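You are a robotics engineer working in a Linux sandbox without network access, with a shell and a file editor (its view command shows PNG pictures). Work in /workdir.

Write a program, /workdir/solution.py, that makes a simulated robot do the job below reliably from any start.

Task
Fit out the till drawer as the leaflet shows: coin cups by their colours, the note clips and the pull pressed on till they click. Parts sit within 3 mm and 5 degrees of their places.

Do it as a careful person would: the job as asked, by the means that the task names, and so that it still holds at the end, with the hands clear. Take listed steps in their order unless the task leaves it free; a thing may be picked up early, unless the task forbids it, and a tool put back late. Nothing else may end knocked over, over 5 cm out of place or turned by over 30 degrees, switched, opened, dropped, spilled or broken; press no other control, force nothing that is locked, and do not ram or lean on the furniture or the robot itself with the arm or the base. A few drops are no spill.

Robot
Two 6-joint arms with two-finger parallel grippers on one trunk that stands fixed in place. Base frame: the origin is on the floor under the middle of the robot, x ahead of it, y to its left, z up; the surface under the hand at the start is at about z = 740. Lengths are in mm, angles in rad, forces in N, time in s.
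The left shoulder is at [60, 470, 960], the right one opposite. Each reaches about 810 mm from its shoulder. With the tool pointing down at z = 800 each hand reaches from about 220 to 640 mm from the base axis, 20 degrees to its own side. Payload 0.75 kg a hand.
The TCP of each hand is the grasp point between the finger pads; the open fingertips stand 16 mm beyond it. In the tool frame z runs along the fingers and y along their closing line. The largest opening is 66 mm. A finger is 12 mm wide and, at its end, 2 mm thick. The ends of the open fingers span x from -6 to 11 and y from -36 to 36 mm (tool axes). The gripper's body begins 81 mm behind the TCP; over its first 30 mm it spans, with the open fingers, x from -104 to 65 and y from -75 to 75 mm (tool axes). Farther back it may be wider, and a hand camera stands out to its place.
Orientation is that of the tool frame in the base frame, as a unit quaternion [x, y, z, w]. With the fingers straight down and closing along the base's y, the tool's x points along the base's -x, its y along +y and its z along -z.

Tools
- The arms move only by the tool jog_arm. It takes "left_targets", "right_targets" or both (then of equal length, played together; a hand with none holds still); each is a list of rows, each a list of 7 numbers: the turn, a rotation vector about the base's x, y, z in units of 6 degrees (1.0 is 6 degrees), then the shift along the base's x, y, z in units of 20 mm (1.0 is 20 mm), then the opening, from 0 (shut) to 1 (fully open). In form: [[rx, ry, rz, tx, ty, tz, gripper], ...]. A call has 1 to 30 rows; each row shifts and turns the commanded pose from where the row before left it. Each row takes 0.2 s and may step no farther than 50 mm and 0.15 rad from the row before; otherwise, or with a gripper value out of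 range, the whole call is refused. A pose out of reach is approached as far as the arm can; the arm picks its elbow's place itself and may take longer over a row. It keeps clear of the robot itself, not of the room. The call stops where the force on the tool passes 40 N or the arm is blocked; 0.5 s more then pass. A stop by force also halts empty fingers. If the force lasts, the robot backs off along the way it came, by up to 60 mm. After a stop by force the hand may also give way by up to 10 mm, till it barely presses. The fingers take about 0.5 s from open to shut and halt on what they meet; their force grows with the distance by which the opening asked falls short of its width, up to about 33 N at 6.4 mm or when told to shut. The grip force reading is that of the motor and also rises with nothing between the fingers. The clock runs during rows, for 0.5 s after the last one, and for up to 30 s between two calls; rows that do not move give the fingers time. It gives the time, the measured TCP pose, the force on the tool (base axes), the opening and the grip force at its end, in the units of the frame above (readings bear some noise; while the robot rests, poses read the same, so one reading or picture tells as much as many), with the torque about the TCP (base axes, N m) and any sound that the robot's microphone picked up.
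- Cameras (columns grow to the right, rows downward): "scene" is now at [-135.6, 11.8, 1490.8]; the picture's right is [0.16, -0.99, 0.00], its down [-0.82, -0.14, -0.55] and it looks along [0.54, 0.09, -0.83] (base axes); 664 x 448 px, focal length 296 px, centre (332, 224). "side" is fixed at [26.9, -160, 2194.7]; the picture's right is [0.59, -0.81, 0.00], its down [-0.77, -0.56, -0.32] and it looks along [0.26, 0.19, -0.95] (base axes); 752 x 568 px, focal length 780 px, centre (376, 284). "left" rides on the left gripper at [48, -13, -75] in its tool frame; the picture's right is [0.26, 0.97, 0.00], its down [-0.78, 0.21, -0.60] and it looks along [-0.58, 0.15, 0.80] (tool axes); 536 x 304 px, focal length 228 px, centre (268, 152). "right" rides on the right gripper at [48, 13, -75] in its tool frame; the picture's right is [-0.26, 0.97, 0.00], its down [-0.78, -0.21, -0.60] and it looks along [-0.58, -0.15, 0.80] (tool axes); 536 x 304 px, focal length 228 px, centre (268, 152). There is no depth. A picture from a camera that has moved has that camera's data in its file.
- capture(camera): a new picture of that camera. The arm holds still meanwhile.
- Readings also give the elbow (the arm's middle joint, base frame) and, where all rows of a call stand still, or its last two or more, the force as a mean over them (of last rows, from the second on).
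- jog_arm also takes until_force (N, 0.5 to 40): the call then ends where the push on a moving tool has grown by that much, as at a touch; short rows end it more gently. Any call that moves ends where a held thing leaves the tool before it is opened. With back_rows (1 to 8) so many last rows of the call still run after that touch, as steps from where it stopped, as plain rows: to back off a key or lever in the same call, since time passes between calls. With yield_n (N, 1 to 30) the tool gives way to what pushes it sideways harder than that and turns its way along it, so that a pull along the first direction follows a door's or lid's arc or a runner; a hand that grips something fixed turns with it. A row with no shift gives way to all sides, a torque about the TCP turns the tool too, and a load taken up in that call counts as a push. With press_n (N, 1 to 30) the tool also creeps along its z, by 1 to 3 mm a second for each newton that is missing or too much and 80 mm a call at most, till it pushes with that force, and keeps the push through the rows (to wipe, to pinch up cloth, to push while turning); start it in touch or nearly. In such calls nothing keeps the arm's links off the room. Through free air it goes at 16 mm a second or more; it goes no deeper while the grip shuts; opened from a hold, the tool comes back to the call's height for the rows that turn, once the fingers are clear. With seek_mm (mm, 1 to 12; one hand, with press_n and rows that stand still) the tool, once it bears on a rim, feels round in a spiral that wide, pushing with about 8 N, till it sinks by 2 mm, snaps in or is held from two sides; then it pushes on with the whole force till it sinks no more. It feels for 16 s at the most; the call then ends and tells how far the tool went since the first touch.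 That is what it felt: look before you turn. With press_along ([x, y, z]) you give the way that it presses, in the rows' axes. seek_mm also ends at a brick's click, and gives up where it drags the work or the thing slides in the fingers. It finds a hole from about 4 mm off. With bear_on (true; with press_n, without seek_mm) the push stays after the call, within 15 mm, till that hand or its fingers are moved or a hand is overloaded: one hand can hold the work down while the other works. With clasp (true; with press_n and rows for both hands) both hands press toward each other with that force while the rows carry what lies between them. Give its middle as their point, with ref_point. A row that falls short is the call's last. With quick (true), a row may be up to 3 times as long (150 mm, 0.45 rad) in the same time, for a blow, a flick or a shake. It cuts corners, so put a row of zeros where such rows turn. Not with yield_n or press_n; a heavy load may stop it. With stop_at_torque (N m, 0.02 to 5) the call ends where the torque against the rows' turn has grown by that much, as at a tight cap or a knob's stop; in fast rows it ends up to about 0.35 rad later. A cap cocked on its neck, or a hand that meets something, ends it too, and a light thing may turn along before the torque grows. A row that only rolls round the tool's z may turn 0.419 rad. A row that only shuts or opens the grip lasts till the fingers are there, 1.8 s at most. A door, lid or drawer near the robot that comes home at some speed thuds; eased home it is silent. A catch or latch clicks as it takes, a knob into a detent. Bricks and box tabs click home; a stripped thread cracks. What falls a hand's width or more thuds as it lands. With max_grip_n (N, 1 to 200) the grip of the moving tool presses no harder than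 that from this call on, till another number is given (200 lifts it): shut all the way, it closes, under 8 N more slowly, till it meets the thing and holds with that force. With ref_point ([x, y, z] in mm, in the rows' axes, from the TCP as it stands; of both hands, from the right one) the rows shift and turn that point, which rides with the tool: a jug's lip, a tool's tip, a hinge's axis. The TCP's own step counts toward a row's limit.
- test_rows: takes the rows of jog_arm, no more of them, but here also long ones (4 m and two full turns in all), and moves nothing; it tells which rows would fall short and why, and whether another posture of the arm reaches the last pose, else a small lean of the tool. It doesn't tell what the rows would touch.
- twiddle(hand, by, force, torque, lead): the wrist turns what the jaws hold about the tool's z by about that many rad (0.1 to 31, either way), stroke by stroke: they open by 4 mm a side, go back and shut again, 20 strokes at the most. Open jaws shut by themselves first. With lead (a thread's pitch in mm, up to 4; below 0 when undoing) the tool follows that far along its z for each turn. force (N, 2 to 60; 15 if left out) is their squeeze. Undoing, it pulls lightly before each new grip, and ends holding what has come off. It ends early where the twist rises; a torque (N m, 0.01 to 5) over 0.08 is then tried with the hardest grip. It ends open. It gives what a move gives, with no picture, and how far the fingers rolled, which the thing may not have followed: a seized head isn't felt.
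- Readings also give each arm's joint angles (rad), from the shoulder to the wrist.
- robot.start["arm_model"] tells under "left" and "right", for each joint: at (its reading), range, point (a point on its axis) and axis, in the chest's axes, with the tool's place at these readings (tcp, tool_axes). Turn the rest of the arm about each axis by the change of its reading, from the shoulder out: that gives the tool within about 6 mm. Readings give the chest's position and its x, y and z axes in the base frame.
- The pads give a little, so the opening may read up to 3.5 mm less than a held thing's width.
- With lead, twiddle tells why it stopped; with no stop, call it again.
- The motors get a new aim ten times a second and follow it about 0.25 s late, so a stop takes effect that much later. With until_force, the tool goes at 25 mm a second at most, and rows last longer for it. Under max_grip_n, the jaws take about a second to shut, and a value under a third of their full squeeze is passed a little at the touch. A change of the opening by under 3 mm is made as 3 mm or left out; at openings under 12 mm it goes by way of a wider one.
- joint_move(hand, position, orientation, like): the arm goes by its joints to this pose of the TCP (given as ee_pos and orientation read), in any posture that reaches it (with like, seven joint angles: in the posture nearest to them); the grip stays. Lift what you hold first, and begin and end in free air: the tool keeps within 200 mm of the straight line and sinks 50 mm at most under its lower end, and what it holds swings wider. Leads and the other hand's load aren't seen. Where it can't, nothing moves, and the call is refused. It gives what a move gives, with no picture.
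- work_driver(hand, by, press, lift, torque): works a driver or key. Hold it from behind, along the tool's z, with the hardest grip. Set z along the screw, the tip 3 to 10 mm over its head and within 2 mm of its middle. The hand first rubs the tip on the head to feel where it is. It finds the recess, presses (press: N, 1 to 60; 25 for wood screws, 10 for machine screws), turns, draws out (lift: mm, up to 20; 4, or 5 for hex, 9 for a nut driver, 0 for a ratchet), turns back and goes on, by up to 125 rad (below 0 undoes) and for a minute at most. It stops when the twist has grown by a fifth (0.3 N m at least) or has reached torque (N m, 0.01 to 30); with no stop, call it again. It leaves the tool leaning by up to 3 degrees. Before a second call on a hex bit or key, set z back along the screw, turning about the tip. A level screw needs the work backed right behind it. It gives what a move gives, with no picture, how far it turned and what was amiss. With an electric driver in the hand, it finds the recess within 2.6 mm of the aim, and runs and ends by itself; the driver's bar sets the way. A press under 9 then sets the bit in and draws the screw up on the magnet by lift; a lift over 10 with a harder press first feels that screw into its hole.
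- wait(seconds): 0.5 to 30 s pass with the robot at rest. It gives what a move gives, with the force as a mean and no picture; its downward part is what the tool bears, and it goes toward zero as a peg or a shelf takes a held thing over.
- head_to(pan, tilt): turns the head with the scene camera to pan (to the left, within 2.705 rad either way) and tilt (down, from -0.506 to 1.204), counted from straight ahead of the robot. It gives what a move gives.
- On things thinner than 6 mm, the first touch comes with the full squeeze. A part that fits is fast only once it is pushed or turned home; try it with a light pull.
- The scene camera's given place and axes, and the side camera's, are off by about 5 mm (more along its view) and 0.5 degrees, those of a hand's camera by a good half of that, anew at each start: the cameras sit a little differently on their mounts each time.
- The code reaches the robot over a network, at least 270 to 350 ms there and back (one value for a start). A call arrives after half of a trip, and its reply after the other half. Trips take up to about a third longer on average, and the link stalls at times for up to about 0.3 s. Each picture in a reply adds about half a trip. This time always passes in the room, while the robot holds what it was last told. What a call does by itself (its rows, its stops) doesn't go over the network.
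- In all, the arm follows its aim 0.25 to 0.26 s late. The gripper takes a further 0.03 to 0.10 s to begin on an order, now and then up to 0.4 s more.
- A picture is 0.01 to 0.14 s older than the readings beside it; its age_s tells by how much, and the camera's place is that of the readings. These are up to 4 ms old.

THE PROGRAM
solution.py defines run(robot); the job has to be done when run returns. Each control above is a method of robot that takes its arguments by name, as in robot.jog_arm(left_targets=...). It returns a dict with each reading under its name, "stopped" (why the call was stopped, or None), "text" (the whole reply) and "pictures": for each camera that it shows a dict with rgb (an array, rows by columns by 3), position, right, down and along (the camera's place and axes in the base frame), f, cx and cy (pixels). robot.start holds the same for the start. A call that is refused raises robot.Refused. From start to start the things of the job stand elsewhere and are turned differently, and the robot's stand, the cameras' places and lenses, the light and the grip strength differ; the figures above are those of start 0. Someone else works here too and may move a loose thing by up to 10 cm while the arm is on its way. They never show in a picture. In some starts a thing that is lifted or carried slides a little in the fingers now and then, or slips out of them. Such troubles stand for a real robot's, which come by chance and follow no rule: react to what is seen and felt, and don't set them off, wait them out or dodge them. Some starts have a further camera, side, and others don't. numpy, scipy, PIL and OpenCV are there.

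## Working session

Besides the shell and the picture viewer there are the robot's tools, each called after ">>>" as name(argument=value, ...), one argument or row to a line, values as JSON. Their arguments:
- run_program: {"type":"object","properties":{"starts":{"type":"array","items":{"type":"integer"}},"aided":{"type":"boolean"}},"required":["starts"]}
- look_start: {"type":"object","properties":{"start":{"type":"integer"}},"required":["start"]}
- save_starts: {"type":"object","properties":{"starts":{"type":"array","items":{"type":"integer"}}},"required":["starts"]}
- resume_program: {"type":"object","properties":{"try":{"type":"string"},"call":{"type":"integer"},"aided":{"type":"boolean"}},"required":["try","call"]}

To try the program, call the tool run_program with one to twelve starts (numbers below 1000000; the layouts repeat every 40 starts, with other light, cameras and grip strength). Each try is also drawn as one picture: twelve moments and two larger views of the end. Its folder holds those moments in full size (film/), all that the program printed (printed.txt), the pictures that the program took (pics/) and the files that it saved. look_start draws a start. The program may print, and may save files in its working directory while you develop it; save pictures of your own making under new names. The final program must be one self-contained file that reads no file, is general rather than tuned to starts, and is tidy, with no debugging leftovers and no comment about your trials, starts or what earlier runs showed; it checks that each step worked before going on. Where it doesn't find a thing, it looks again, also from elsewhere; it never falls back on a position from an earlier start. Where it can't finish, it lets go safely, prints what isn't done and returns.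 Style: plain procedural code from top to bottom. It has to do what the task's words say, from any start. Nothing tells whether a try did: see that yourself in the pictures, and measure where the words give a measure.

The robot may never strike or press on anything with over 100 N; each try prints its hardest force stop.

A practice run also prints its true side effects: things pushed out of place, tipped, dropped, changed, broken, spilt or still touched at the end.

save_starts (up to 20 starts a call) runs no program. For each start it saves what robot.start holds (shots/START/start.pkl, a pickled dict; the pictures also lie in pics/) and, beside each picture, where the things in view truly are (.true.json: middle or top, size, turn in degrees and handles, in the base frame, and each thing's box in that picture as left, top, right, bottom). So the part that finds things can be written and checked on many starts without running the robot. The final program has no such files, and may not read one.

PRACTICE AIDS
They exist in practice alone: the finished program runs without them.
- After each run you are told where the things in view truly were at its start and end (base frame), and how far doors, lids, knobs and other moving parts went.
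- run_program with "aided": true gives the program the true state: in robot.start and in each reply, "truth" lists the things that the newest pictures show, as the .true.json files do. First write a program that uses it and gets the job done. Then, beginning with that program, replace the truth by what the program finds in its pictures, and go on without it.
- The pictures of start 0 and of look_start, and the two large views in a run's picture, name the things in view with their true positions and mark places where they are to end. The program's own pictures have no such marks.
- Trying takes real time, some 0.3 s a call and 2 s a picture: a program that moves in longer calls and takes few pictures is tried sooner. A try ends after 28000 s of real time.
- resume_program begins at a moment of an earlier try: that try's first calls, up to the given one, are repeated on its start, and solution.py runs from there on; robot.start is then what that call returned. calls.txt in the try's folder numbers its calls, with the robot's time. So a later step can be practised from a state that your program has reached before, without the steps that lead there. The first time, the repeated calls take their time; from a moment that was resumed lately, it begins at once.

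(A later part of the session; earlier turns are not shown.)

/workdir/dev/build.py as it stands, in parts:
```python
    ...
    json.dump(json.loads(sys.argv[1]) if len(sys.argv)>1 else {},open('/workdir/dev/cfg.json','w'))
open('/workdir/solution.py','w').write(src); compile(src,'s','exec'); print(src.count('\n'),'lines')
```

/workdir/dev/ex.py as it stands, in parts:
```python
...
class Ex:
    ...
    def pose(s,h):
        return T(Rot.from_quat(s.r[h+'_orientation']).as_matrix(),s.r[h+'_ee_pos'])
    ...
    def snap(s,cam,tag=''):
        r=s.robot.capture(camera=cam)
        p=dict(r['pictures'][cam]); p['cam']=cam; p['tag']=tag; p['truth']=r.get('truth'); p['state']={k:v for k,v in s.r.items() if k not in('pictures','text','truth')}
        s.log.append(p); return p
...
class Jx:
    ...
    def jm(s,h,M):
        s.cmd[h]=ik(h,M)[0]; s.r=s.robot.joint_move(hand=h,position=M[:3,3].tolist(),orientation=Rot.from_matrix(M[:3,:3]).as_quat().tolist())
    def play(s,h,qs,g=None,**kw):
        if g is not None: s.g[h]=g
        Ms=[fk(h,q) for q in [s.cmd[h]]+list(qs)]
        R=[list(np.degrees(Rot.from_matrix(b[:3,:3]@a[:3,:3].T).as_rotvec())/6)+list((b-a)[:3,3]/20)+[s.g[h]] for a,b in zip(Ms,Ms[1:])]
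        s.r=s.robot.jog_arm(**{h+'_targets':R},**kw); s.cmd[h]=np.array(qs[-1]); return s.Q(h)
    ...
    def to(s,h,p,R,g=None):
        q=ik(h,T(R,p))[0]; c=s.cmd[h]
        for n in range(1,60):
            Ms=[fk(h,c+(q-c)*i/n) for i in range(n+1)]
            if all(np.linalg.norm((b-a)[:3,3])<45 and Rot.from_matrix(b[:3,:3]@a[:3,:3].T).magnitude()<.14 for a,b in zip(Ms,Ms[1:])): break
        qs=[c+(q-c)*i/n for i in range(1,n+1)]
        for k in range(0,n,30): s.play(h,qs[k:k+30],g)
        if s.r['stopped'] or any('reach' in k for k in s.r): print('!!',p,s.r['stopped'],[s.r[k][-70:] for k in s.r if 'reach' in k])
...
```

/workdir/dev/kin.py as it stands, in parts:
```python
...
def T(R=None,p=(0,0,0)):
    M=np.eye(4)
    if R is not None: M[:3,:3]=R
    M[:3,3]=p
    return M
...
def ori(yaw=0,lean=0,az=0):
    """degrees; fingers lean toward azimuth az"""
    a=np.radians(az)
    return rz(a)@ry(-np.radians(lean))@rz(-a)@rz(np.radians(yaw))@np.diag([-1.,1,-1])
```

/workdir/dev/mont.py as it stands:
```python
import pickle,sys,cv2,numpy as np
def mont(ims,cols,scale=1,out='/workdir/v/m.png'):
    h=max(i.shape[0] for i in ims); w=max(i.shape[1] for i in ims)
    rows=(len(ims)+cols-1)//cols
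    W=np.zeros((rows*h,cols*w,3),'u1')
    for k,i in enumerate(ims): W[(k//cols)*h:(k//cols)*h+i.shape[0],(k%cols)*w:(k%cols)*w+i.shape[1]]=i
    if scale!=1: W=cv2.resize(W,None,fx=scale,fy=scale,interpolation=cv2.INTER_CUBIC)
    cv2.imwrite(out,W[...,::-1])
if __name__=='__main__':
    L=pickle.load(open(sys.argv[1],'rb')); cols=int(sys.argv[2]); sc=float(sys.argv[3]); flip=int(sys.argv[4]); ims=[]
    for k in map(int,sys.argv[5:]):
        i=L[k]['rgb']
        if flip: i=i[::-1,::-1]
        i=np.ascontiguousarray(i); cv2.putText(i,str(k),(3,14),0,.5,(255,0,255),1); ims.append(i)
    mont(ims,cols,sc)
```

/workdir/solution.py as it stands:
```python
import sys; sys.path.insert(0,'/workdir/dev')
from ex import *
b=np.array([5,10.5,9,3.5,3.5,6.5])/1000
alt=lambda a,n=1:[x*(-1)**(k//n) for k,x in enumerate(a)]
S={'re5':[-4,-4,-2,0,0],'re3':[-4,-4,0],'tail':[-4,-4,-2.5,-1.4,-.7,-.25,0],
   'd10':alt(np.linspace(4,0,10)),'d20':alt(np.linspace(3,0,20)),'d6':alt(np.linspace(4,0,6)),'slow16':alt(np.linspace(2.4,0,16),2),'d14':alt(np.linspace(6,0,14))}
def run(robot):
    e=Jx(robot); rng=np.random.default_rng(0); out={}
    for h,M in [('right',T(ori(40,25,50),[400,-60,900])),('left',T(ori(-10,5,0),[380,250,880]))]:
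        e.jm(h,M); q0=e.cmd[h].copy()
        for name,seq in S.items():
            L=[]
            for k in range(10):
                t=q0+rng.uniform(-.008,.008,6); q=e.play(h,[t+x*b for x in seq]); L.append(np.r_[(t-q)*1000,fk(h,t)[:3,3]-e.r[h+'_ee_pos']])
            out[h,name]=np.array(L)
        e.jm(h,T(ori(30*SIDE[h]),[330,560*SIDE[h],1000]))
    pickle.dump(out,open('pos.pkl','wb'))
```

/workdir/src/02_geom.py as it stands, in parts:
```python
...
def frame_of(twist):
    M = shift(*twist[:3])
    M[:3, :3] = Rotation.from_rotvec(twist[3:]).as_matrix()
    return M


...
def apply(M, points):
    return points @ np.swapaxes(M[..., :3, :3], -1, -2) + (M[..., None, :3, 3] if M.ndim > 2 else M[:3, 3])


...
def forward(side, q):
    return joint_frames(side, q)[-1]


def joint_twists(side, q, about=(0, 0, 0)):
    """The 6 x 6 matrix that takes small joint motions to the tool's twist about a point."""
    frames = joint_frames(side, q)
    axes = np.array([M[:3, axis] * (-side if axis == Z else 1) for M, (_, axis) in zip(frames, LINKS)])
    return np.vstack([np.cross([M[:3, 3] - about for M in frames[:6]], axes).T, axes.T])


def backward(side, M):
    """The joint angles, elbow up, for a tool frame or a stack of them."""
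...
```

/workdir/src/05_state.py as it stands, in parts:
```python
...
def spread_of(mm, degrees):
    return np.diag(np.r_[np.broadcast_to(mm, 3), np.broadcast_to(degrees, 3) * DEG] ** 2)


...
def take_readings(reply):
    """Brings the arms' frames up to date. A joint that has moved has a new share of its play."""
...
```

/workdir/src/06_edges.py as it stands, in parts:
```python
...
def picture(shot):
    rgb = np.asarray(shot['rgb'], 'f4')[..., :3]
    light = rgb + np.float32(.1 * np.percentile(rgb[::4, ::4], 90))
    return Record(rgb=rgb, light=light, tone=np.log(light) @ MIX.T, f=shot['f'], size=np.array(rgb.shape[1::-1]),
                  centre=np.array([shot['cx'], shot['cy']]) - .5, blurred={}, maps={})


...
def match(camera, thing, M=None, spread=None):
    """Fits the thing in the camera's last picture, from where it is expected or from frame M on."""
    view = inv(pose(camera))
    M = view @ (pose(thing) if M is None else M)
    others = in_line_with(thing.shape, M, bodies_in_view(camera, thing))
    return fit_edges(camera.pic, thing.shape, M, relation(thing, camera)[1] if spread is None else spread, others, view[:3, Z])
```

```bash
cd /workdir; python3 - <<'E'
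import pickle,numpy as np,glob
np.set_printoptions(precision=1,suppress=True,linewidth=200,floatmode='fixed',sign=' ')
o=pickle.load(open(glob.glob('runs/012*/pos.pkl')[0],'rb'))
for k,v in o.items(): print('%5s %6s'%k,v[:,:6].mean(0),v[:,:6].std(0),np.round(v[:,6:].std(0),2).tolist())
E
```

```text
Traceback (most recent call last):
  File "<stdin>", line 3, in <module>
IndexError: list index out of range
```

```bash
cd /workdir; python3 - <<'E'
s=open('solution.py').read()
s=s.replace("[5,10.5,9,3.5,3.5,6.5]","[5,10.5,-9,5,5,6.5]").replace("np.linspace(6,0,14)","np.linspace(2.5,.8,12)").replace("'d14'","'d12'").replace("alt(np.linspace(2.5,.8,12))","alt(np.linspace(2.5,.8,12))+[0]")
open('solution.py','w').write(s)
E
```

```text
(no output)
```

>>> run_program(
  starts=[41],
  aided=true,
)

```text
start 41: the program ran to its end; ended at 457 s after 164 calls; force stops 0; side effects: none; picture: runs/013_start41/film.png
truly, at the start (base frame, mm): till drawer box middle [406.0, 37.0, 767.0], turned -88.0 degrees; long divider middle [387.0, -195.0, 757.0], turned 1.0 degrees; long divider middle [387.0, -233.0, 757.0], turned 1.0 degrees; short divider middle [388.0, -271.0, 757.0], turned 1.0 degrees; short divider middle [388.0, -309.0, 757.0], turned 1.0 degrees; short divider middle [388.0, -347.0, 757.0], turned 1.0 degrees; oak front middle [386.0, -152.0, 767.0], turned -179.0 degrees; coin cup middle [356.0, 401.0, 760.0], turned -90.0 degrees; coin cup middle [313.0, 547.0, 760.0], turned -91.0 degrees; coin cup middle [317.0, 236.0, 760.0], turned -119.0 degrees; coin cup middle [250.0, 338.0, 760.0], turned -85.0 degrees; coin cup middle [451.0, 401.0, 760.0], turned 163.0 degrees; coin cup middle [287.0, 444.0, 760.0], turned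 -100.0 degrees; coin cup middle [238.0, 277.0, 760.0], turned 67.0 degrees; coin cup middle [327.0, 315.0, 760.0], turned -153.0 degrees; brass pull middle [248.0, 71.0, 748.0], turned -97.0 degrees
truly, at the end (base frame, mm): till drawer box middle [406.0, 37.0, 767.0], turned -88.0 degrees; long divider middle [387.0, -195.0, 757.0], turned 1.0 degrees; long divider middle [387.0, -233.0, 757.0], turned 1.0 degrees; short divider middle [388.0, -271.0, 757.0], turned 1.0 degrees; short divider middle [388.0, -309.0, 757.0], turned 1.0 degrees; short divider middle [388.0, -347.0, 757.0], turned 1.0 degrees; oak front middle [386.0, -152.0, 767.0], turned -179.0 degrees; coin cup middle [356.0, 401.0, 760.0], turned -90.0 degrees; coin cup middle [313.0, 547.0, 760.0], turned -91.0 degrees; coin cup middle [317.0, 236.0, 760.0], turned -119.0 degrees; coin cup middle [250.0, 338.0, 760.0], turned -85.0 degrees; coin cup middle [451.0, 401.0, 760.0], turned 163.0 degrees; coin cup middle [287.0, 444.0, 760.0], turned -100.0 degrees; coin cup middle [238.0, 277.0, 760.0], turned 67.0 degrees; coin cup middle [327.0, 315.0, 760.0], turned -153.0 degrees; brass pull middle [248.0, 71.0, 748.0], turned -97.0 degrees
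```

```bash
cd /workdir; cat > dev/t23.py <<'E'
import pickle,numpy as np,glob
np.set_printoptions(precision=1,suppress=True,linewidth=200,floatmode='fixed',sign=' ')
o=pickle.load(open(sorted(glob.glob('/workdir/runs/*/pos.pkl'))[-1],'rb'))
for k,v in o.items(): print('%5s %6s'%k,v[:,:6].mean(0),v[:,:6].std(0),np.round(v[:,6:].std(0),2).tolist())
E
python3 dev/t23.py 2>&1 | tail -20
```

```text
right    re5 [  6.7  -6.4 -19.2   0.1  -0.2   8.6] [ 1.5  1.4  2.6  2.7  2.8  4.1] [0.42, 0.51, 0.44]
right    re3 [  6.3  -4.9 -22.3   2.1   1.5   7.2] [ 1.5  1.3  4.1  1.5  4.4  3.2] [0.59, 0.61, 1.1]
right   tail [  5.9  -8.6 -17.0   2.9  -0.8   4.1] [ 1.2  1.8  1.1  3.1  2.7  2.8] [0.43, 0.41, 0.85]
right    d10 [ -0.4 -22.7  -7.3  -0.1  -4.1   1.0] [ 1.4  1.7  4.4  3.2  3.4  2.5] [1.26, 1.16, 1.04]
right    d20 [ -0.9 -21.9  -7.6  -0.8  -2.7   3.4] [ 1.3  1.5  2.5  3.2  2.1  2.9] [0.74, 0.9, 1.19]
right     d6 [ -1.5 -23.4  -8.2  -0.4  -4.4   1.5] [ 2.1  2.4  3.7  3.9  3.1  3.9] [0.87, 1.18, 1.05]
right slow16 [  0.2 -18.6 -10.2   2.1  -6.3  -0.3] [ 1.4  2.6  2.8  4.1  4.0  3.2] [1.15, 0.63, 1.2]
right    d12 [ -0.3 -15.0 -10.2   1.7  -8.7   4.1] [ 1.3  1.8  1.5  2.1  2.1  2.0] [0.69, 0.54, 1.25]
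 left    re5 [  5.7  -7.1 -16.0   0.5  -0.1   4.8] [ 1.7  2.6  2.6  2.7  3.4  4.2] [0.28, 0.39, 0.49]
 left    re3 [  6.3  -3.7 -19.0   0.6   2.6   7.8] [ 2.3  1.6  1.5  3.1  1.7  4.9] [0.67, 0.55, 0.38]
 left   tail [  7.6  -3.5 -17.3   0.1   0.3   9.5] [ 1.6  1.3  2.7  1.9  3.1  2.0] [0.35, 0.5, 0.4]
 left    d10 [ -0.5 -13.8  -7.9  -0.6  -3.2   1.8] [ 1.2  2.4  2.7  2.6  2.9  2.5] [1.05, 1.02, 0.48]
 left    d20 [  1.2 -13.0 -10.1  -0.9  -3.9   3.7] [ 1.2  2.1  2.3  1.7  2.3  2.4] [0.64, 0.82, 0.51]
 left     d6 [  0.3 -12.6 -10.1  -0.9  -4.8   2.2] [ 1.5  0.8  1.1  2.1  2.2  2.0] [0.49, 0.47, 0.47]
 left slow16 [  1.3 -12.4  -8.6  -0.8  -3.7   3.3] [ 1.6  1.7  3.1  2.4  2.8  2.5] [1.03, 0.5, 0.5]
 left    d12 [ -0.7 -13.5  -7.4   1.1  -6.7   0.1] [ 1.6  1.4  2.2  1.6  3.7  1.8] [0.85, 0.77, 0.34]
```

```bash
cd /workdir/dev; cat > t24.py <<'E'
from lib import *
from kin import ori,T,ik
np.set_printoptions(precision=1,suppress=True,linewidth=200,floatmode='fixed',sign=' ')
o=pickle.load(open(sorted(glob.glob('/workdir/runs/*/pos.pkl'))[-1],'rb')); r=np.random.default_rng(0); D=[]
for (h,n),v in o.items():
    s=1 if h=='left' else -1; M=T(ori(-10,5,0),[380,250,880]) if s>0 else T(ori(40,25,50),[400,-60,900]); q=backward(s,M)
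    t=np.array([r.uniform(-8,8,6) for k in range(10)]); e=v[:,:6]-v[:,:6].mean(0); D.append((s,n,t,e))
    if n in('re5',) : print(h); print(np.c_[t,e,e@joint_twists(s,q,M[:3,3]).T*[.001,.001,.001,1,1,1]])
for s in(1,-1):
    t=np.vstack([d[2]-d[2].mean(0) for d in D if d[0]==s]); e=np.vstack([d[3] for d in D if d[0]==s]); np.set_printoptions(precision=2); print(np.corrcoef(np.c_[e,t].T)[:6])
E
python3 t24.py 2>&1 | tail -40
```

```text
right
[[ 2.2 -3.7 -7.3 -7.7  5.0  6.6  1.1  2.3 -3.7 -2.4  2.5 -0.7  0.2  0.6 -0.1 -2.4 -1.2  2.7]
 [ 1.7  3.7  0.7  7.0  5.1 -8.0 -1.4 -1.3  4.3 -0.7  1.5 -0.2 -0.3 -1.7 -1.0 -4.0  2.3 -0.9]
 [ 5.7 -7.5  3.7 -5.2  5.8  0.7 -2.4 -0.5  0.3  6.1  0.3 -8.6  0.3 -0.4  0.1  1.1  1.5  2.8]
 [-3.2 -1.2 -7.5 -6.0  2.7  2.4 -1.3 -1.2  1.1  3.3 -2.8 -3.9  0.4  0.0  0.5  3.1 -0.9  0.8]
 [ 1.8 -1.9  8.0  7.7  3.0  2.4  1.7 -1.9  0.6 -2.0  2.4  5.1 -0.8  0.0  0.6 -0.6  1.0 -2.1]
 [ 3.0 -1.8 -5.8  3.5  0.4 -3.0 -0.1  0.2 -2.2 -1.1  3.9  3.7  0.1 -0.2  0.3 -1.1  1.6 -3.0]
 [-0.2  6.2  6.9 -2.3  1.1 -2.9 -1.4  1.2 -0.4  2.0 -2.4 -3.1  0.7  0.1 -0.3  1.6 -0.6  0.6]
 [ 1.5 -2.6 -1.7  6.2 -4.4  2.0  0.4  1.4  1.9 -1.4 -2.9  4.7 -0.1 -0.1 -1.2  0.1  0.8 -3.2]
 [-6.7  5.3  4.6 -4.2  6.0 -7.1  2.2 -1.7  2.2 -1.9 -4.5  0.6 -0.6  0.8  0.5  2.2 -3.6  2.4]
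 [-2.6 -5.6 -0.8  4.7 -4.3 -7.2  1.3  1.4 -4.2 -1.9  2.1  2.5  0.2  0.9  0.6  0.0 -0.9 -0.2]]
left
[[-2.2  1.2  0.4 -2.3  2.2  2.8 -0.3 -1.2  1.3  1.3 -3.1 -3.6  0.1 -0.2  0.2 -2.4 -1.7 -2.8]
 [ 0.9 -1.8  2.0  1.5 -2.6 -3.1 -3.1 -4.2  2.8  2.1 -0.9 -6.5  0.1  1.0  0.9 -2.2 -0.8 -2.3]
 [ 0.7  1.8  1.8 -1.9  1.1  7.8  0.7 -0.6 -2.4 -1.3  5.7  1.4 -0.2  0.1  0.8  2.5  1.5  0.3]
 [-1.2  5.5 -6.7  6.0  7.1 -3.8  1.8  0.1  1.1  0.6 -3.2  1.8 -0.3 -0.8 -0.3 -1.8 -1.3  0.1]
 [-7.8 -0.3 -5.1  7.5  6.4  7.4  1.2  3.3 -4.2 -4.9  3.1  3.0  0.8 -0.1 -0.2  4.4 -0.8 -0.6]
 [ 1.7  0.2  5.3  2.4 -4.0  6.9 -2.4  1.8  1.2  4.0 -1.3 -4.4 -0.1  0.4 -1.0 -1.4  3.4  0.1]
 [-1.0  4.4  0.0 -5.1 -3.3  1.2  2.0  1.0 -2.1 -1.5  3.4  1.8 -0.3 -0.4  0.2  2.2  1.0 -0.8]
 [-5.7 -7.8 -1.1  4.2  1.8 -2.8 -0.7 -3.2  3.8  2.8 -1.5 -0.2 -0.8  0.4  0.2 -2.5  0.7  2.0]
 [ 3.5 -0.2  8.0  4.4  5.3 -3.8  1.4  4.3 -3.2 -4.0  3.0  8.8  0.3 -0.1 -0.8  4.5  1.3  5.3]
 [-5.6 -4.8 -1.1  0.2 -4.9  4.5 -0.6 -1.2  1.8  0.8 -5.2 -1.9  0.4 -0.2  0.1 -3.3 -3.3 -1.2]]
[[ 1.00  0.10  0.03 -0.31  0.10  0.51  0.03  0.32 -0.10  0.09 -0.08  0.12]
 [ 0.10  1.00 -0.71 -0.11  0.15  0.27  0.04  0.02 -0.08  0.03 -0.01  0.17]
 [ 0.03 -0.71  1.00  0.03 -0.37 -0.16  0.06 -0.22  0.06 -0.02  0.06 -0.09]
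 [-0.31 -0.11  0.03  1.00 -0.14 -0.50 -0.04 -0.12  0.09 -0.34 -0.06 -0.14]
 [ 0.10  0.15 -0.37 -0.14  1.00  0.28  0.15  0.15  0.06  0.01 -0.06  0.00]
 [ 0.51  0.27 -0.16 -0.50  0.28  1.00  0.03  0.18  0.04  0.14  0.13  0.02]]
[[ 1.00  0.15  0.01 -0.08 -0.04  0.36  0.16  0.17 -0.18  0.10  0.16 -0.03]
 [ 0.15  1.00 -0.32  0.09 -0.25 -0.03 -0.01 -0.13 -0.21  0.11  0.12 -0.10]
 [ 0.01 -0.32  1.00  0.10 -0.38 -0.05  0.15  0.38  0.27 -0.16  0.13 -0.05]
 [-0.08  0.09  0.10  1.00 -0.23 -0.63 -0.00  0.02 -0.06 -0.01  0.10  0.07]
 [-0.04 -0.25 -0.38 -0.23  1.00 -0.02 -0.10 -0.15  0.02  0.04 -0.06  0.13]
 [ 0.36 -0.03 -0.05 -0.63 -0.02  1.00  0.00  0.05 -0.13  0.08 -0.11  0.02]]
```

```bash
cd /workdir; cat > solution.py <<'E'
import sys; sys.path.insert(0,'/workdir/dev')
from ex import *
b=np.array([5,10.5,-9,5,5,6.5])/1000
def run(robot):
    e=Jx(robot); rng=np.random.default_rng(0); out=[]
    e.jm('left',T(ori(30),[330,560,1000])); h='right'; M=T(ori(40,20,50),[370,-30,850]); e.jm(h,T(ori(40,20,50),[370,-30,900])); e.to(h,M[:3,3],M[:3,:3]); q0=e.cmd[h].copy()
    def rec(name,t):
        p=e.snap(h); out.append(dict(name=name,aim=t.copy(),p=p))
    for name,seq in [('tail',[-4,-4,-2.5,-1.4,-.7,-.25,0]),('short',[-2.6,-2.6,-1.3,-.5,0])]:
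        for k in range(12):
            t=q0+rng.uniform(-.008,.008,6); e.play(h,[t+x*b for x in seq]); rec(name,t)
    for j in range(6):
        for d in [1]*3+[-1]*6+[1]*4:
            t=t.copy(); t[j]+=d*np.abs(b[j])*.7*np.sign(b[j]); e.play(h,[t]); rec('j%d'%j,t)
    pickle.dump(out,open('pos.pkl','wb'))
E
cat > dev/t25.py <<'E'
from lib import *
np.set_printoptions(precision=1,suppress=True,linewidth=200,floatmode='fixed',sign=' ')
o=pickle.load(open(sorted(glob.glob('/workdir/runs/*/pos.pkl'))[-1],'rb'))
w=pickle.load(open('/workdir/runs/011_start41/ck_74.pkl','rb'))[2]; vars(world).update(vars(w)); arm=world.arms[1]; R=[]
for n in world.nodes:
    if n.parent is None and not n.side and n is not world.box and n.shape is not None: n.M=None
for r in o:
    take_readings(r['p']['state']); arm.camera.pic=picture(r['p']); tw=np.zeros(6); M=pose(world.box)
    for it in range(2): f=match(arm.camera,world.box,M,spread_of(3,.8)); M=M@frame_of(f.twist)
    tool=pose(world.box)@inv(M)@arm.M; qt=backward(-1,tool)-arm.offset
    r.update(qt=qt,q=arm.q,true=forward(-1,qt),read=forward(-1,arm.q),cmd=forward(-1,r['aim']),cam=np.array(r['p']['position'])-apply(forward(-1,qt),arm.lens))
k=[1,1,1,1e3,1e3,1e3]
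for n in('tail','short'):
    S=[r for r in o if r['name']==n]
    for a,b in(('true','read'),('true','cmd'),('read','cmd')): print(n,a,b,np.round(np.std([gap(r[a],r[b])*k for r in S],0),2).tolist())
    print('cam',np.std([r['cam'] for r in S],0).round(2).tolist())
f=lambda v:' '.join('%5.1f'%x for x in v)
for j in range(6):
    S=[r for r in o if r['name']=='j%d'%j]; z=o[[i for i,r in enumerate(o) if r is S[0]][0]-1]
    for key in('aim','qt','q'): print(j,'%3s'%key,f([(r[key]-z[key])[j]*1e3 for r in S]),' others',f(np.std([r[key]*1e3 for r in S],0)) if key!='aim' else '')
E
```

```text
(no output)
```

>>> run_program(
  starts=[41],
  aided=true,
)

```text
start 41: the program ran to its end; ended at 178 s after 207 calls; force stops 0; side effects: none; picture: runs/014_start41/film.png
truly, at the start (base frame, mm): till drawer box middle [406.0, 37.0, 767.0], turned -88.0 degrees; long divider middle [387.0, -195.0, 757.0], turned 1.0 degrees; long divider middle [387.0, -233.0, 757.0], turned 1.0 degrees; short divider middle [388.0, -271.0, 757.0], turned 1.0 degrees; short divider middle [388.0, -309.0, 757.0], turned 1.0 degrees; short divider middle [388.0, -347.0, 757.0], turned 1.0 degrees; oak front middle [386.0, -152.0, 767.0], turned -179.0 degrees; coin cup middle [356.0, 401.0, 760.0], turned -90.0 degrees; coin cup middle [313.0, 547.0, 760.0], turned -91.0 degrees; coin cup middle [317.0, 236.0, 760.0], turned -119.0 degrees; coin cup middle [250.0, 338.0, 760.0], turned -85.0 degrees; coin cup middle [451.0, 401.0, 760.0], turned 163.0 degrees; coin cup middle [287.0, 444.0, 760.0], turned -100.0 degrees; coin cup middle [238.0, 277.0, 760.0], turned 67.0 degrees; coin cup middle [327.0, 315.0, 760.0], turned -153.0 degrees; brass pull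 middle [248.0, 71.0, 748.0], turned -97.0 degrees
truly, at the end (base frame, mm): till drawer box middle [406.0, 37.0, 767.0], turned -88.0 degrees; long divider middle [387.0, -195.0, 757.0], turned 1.0 degrees; long divider middle [387.0, -233.0, 757.0], turned 1.0 degrees; short divider middle [388.0, -271.0, 757.0], turned 1.0 degrees; short divider middle [388.0, -309.0, 757.0], turned 1.0 degrees; short divider middle [388.0, -347.0, 757.0], turned 1.0 degrees; oak front middle [386.0, -152.0, 767.0], turned -179.0 degrees; coin cup middle [356.0, 401.0, 760.0], turned -90.0 degrees; coin cup middle [313.0, 547.0, 760.0], turned -91.0 degrees; coin cup middle [317.0, 236.0, 760.0], turned -119.0 degrees; coin cup middle [250.0, 338.0, 760.0], turned -85.0 degrees; coin cup middle [451.0, 401.0, 760.0], turned 163.0 degrees; coin cup middle [287.0, 444.0, 760.0], turned -100.0 degrees; coin cup middle [238.0, 277.0, 760.0], turned 67.0 degrees; coin cup middle [327.0, 315.0, 760.0], turned -153.0 degrees; brass pull middle [248.0, 71.0, 748.0], turned -97.0 degrees
```

```bash
cd /workdir/dev; python3 t25.py 2>&1 | tail -30
```

```text
tail true read [0.18, 0.28, 0.34, 1.59, 0.63, 0.82]
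tail true cmd [0.57, 0.27, 0.43, 2.13, 1.48, 1.94]
tail read cmd [0.53, 0.4, 0.46, 2.17, 1.68, 2.17]
cam [0.14, 0.11, 0.12]
short true read [0.2, 0.26, 0.24, 1.21, 0.63, 0.54]
short true cmd [0.61, 0.24, 0.68, 1.88, 1.94, 2.17]
short read cmd [0.61, 0.36, 0.6, 2.19, 1.64, 2.46]
cam [0.1, 0.17, 0.14]
0 aim   3.5   7.0  10.5   7.0   3.5   0.0  -3.5  -7.0 -10.5  -7.0  -3.5   0.0   3.5  others 
0  qt   4.2   6.3  11.0  11.1  11.3  11.1  10.3   4.9   2.4   2.5   2.3   2.3   2.2  others   3.9   0.7   1.0   1.2   3.0   1.2
0   q   4.6   7.1  11.4  11.6  11.6  11.7  11.1   6.6   3.0   2.9   2.8   2.9   2.6  others   3.9   0.7   0.9   1.3   2.9   1.5
1 aim   7.3  14.7  22.0  14.7   7.3   0.0  -7.3 -14.7 -22.0 -14.7  -7.3   0.0   7.3  others 
1  qt   4.4   9.7  19.3  19.3  19.2  19.4  14.8   9.5   0.8   1.0   0.9   0.9   4.2  others   0.5   7.7   0.5   1.7   2.6   1.1
1   q   3.6   7.3  18.9  19.3  19.7  19.6  15.1   9.6   1.1   1.1   1.1   1.2   3.6  others   0.5   7.7   0.5   1.6   2.7   1.1
2 aim  -6.3 -12.6 -18.9 -12.6  -6.3   0.0   6.3  12.6  18.9  12.6   6.3   0.0  -6.3  others 
2  qt -10.0 -12.3 -14.5 -13.6 -13.2 -13.1  -0.3   3.9  13.0  13.2  11.4   2.3  -1.8  others   0.3   0.1  10.4   1.9   3.8   2.2
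2   q  -9.5 -13.3 -14.1 -14.1 -13.4 -14.3  -1.3   3.3  13.3  13.7  11.6   3.5  -2.5  others   0.3   0.3  10.6   1.9   3.9   2.4
3 aim   3.5   7.0  10.5   7.0   3.5  -0.0  -3.5  -7.0 -10.5  -7.0  -3.5  -0.0   3.5  others 
3  qt   0.5   8.8   8.8   8.2   6.4   6.0  -7.2 -10.8 -10.5 -10.5 -10.3  -5.2   1.4  others   0.2   0.1   2.7   7.9   2.9   0.4
3   q   0.0   7.1   7.2   7.2   5.1   5.1  -6.9 -10.9 -10.9 -10.9 -10.9  -5.9   1.1  others   0.2   0.1   2.8   7.5   2.7   0.0
4 aim   3.5   7.0  10.5   7.0   3.5   0.0  -3.5  -7.0 -10.5  -7.0  -3.5   0.0   3.5  others 
4  qt  -0.1  10.0   9.8  11.3  11.2   5.3   5.2  -1.0  -6.2  -5.7  -4.6   8.9   8.3  others   0.2   0.1   0.4   2.5   6.4   0.9
4   q   0.1   9.0   9.0  10.8  10.8   5.9   5.4  -0.5  -5.4  -7.3  -5.2   6.7   6.7  others   0.3   0.1   0.3   2.2   6.2   1.3
5 aim   4.5   9.1  13.6   9.1   4.5   0.0  -4.5  -9.1 -13.6  -9.1  -4.5   0.0   4.5  others 
5  qt  -0.3  -0.2  13.3  13.7  12.2  12.2  -0.0  -0.3 -10.2  -9.6  -9.9  -9.8   5.5  others   0.2   0.1   0.2   2.8   0.5   9.0
5   q   0.0   0.0  12.0  12.0  12.0  12.0   0.0   0.0 -11.0 -11.0 -11.0 -11.0   3.0  others   0.1   0.2   0.3   2.7   1.0   9.1
```

```bash
cd /workdir; ls -la . src dev | head -100; wc -l src/*
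```

```text
.:
total 52
drwxr-xr-x  9 agent agent 4096 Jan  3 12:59 .
drwxr-xr-x 22 root  root  4096 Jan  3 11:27 ..
drwxr-xr-x  3 agent agent 4096 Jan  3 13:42 dev
-rw-r--r--  1 agent agent  868 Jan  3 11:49 ortho.py
drwxr-xr-x  2 agent agent 4096 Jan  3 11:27 pics
drwxr-xr-x 26 agent agent 4096 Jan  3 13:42 runs
drwxr-xr-x 42 agent agent 4096 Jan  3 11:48 shots
-rw-r--r--  1 agent agent  836 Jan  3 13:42 solution.py
drwxr-xr-x  2 agent agent 4096 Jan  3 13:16 src
drwxr-xr-x  3 agent agent 4096 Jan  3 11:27 start0
-rw-r--r--  1 agent agent  743 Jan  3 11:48 survey.py
drwxr-xr-x  2 agent agent 4096 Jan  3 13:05 v

dev:
total 185540
drwxr-xr-x 3 agent agent     4096 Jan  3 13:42 .
drwxr-xr-x 9 agent agent     4096 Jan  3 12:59 ..
drwxr-xr-x 2 agent agent     4096 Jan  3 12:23 __pycache__
-rw-r--r-- 1 agent agent 74437623 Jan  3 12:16 boxfit.pkl
-rw-r--r-- 1 agent agent      553 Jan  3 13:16 build.py
-rw-r--r-- 1 agent agent       20 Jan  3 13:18 cfg.json
-rw-r--r-- 1 agent agent     2840 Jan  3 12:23 ex.py
-rw-r--r-- 1 agent agent       77 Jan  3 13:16 fake.py
-rw-r--r-- 1 agent agent      259 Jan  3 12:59 finger.pkl
-rw-r--r-- 1 agent agent    12266 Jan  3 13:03 found9.pkl
-rw-r--r-- 1 agent agent     3941 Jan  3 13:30 hooks.py
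-rw-r--r-- 1 agent agent     1360 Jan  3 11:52 kin.py
-rw-r--r-- 1 agent agent     4615 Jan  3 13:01 lib.py
-rw-r--r-- 1 agent agent     1276 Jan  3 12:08 models.py
-rw-r--r-- 1 agent agent      801 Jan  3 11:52 mont.py
-rw-r--r-- 1 agent agent     1575 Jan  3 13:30 ov.py
-rw-r--r-- 1 agent agent     2287 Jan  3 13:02 pm.py
-rw-r--r-- 1 agent agent     2056 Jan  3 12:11 shapefit.py
-rw-r--r-- 1 agent agent      435 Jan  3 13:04 shapes1.pkl
-rw-r--r-- 1 agent agent      570 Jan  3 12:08 t1.py
-rw-r--r-- 1 agent agent     2540 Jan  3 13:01 t10.py
-rw-r--r-- 1 agent agent     2015 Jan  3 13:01 t11.py
-rw-r--r-- 1 agent agent     1213 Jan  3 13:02 t12.py
-rw-r--r-- 1 agent agent      969 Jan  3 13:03 t13.py
-rw-r--r-- 1 agent agent     1514 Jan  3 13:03 t14.py
-rw-r--r-- 1 agent agent     2526 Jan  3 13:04 t15.py
-rw-r--r-- 1 agent agent     1842 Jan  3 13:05 t16.py
-rw-r--r-- 1 agent agent      752 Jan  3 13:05 t17.py
-rw-r--r-- 1 agent agent      476 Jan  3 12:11 t2.py
-rw-r--r-- 1 agent agent     1195 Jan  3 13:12 t20.py
-rw-r--r-- 1 agent agent     1465 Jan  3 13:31 t21.py
-rw-r--r-- 1 agent agent      475 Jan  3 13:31 t22.py
-rw-r--r-- 1 agent agent      302 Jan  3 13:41 t23.py
-rw-r--r-- 1 agent agent      784 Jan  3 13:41 t24.py
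-rw-r--r-- 1 agent agent     1464 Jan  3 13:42 t25.py
-rw-r--r-- 1 agent agent      530 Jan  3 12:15 t3.py
-rw-r--r-- 1 agent agent     2175 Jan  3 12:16 t4.py
-rw-r--r-- 1 agent agent     1208 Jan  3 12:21 t5.py
-rw-r--r-- 1 agent agent     1358 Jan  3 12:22 t6.py
-rw-r--r-- 1 agent agent      996 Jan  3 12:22 t7.py
-rw-r--r-- 1 agent agent      980 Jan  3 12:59 t8.py
-rw-r--r-- 1 agent agent     1723 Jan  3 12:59 t9.py
-rw-r--r-- 1 agent agent     8201 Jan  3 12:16 vc.py
-rw-r--r-- 1 agent agent 27424340 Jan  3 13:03 views58.pkl
-rw-r--r-- 1 agent agent 87929980 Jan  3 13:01 views9.pkl

src:
total 120
drwxr-xr-x 2 agent agent 4096 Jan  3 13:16 .
drwxr-xr-x 9 agent agent 4096 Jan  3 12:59 ..
-rw-r--r-- 1 agent agent  827 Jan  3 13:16 01_head.py
-rw-r--r-- 1 agent agent 3202 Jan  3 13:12 02_geom.py
-rw-r--r-- 1 agent agent 5386 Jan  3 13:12 03_solid.py
-rw-r--r-- 1 agent agent 4347 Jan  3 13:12 04_shapes.py
-rw-r--r-- 1 agent agent 5114 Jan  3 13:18 05_state.py
-rw-r--r-- 1 agent agent 8906 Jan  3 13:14 06_edges.py
-rw-r--r-- 1 agent agent 6740 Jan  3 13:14 07_find.py
-rw-r--r-- 1 agent agent 4150 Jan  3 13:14 08_reach.py
-rw-r--r-- 1 agent agent 5311 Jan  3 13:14 09_move.py
-rw-r--r-- 1 agent agent 8601 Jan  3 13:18 10_look.py
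-rw-r--r-- 1 agent agent 5177 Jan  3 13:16 11_kinds.py
-rw-r--r-- 1 agent agent 5834 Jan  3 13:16 12_plan.py
-rw-r--r-- 1 agent agent 5402 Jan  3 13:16 13_handle.py
-rw-r--r-- 1 agent agent 2955 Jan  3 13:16 14_seat.py
-rw-r--r-- 1 agent agent 3449 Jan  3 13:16 15_job.py
   20 src/01_head.py
   87 src/02_geom.py
  104 src/03_solid.py
   84 src/04_shapes.py
  119 src/05_state.py
  156 src/06_edges.py
  126 src/07_find.py
   89 src/08_reach.py
  130 src/09_move.py
  196 src/10_look.py
   74 src/11_kinds.py
  102 src/12_plan.py
  130 src/13_handle.py
   70 src/14_seat.py
   75 src/15_job.py
 1562 total
```

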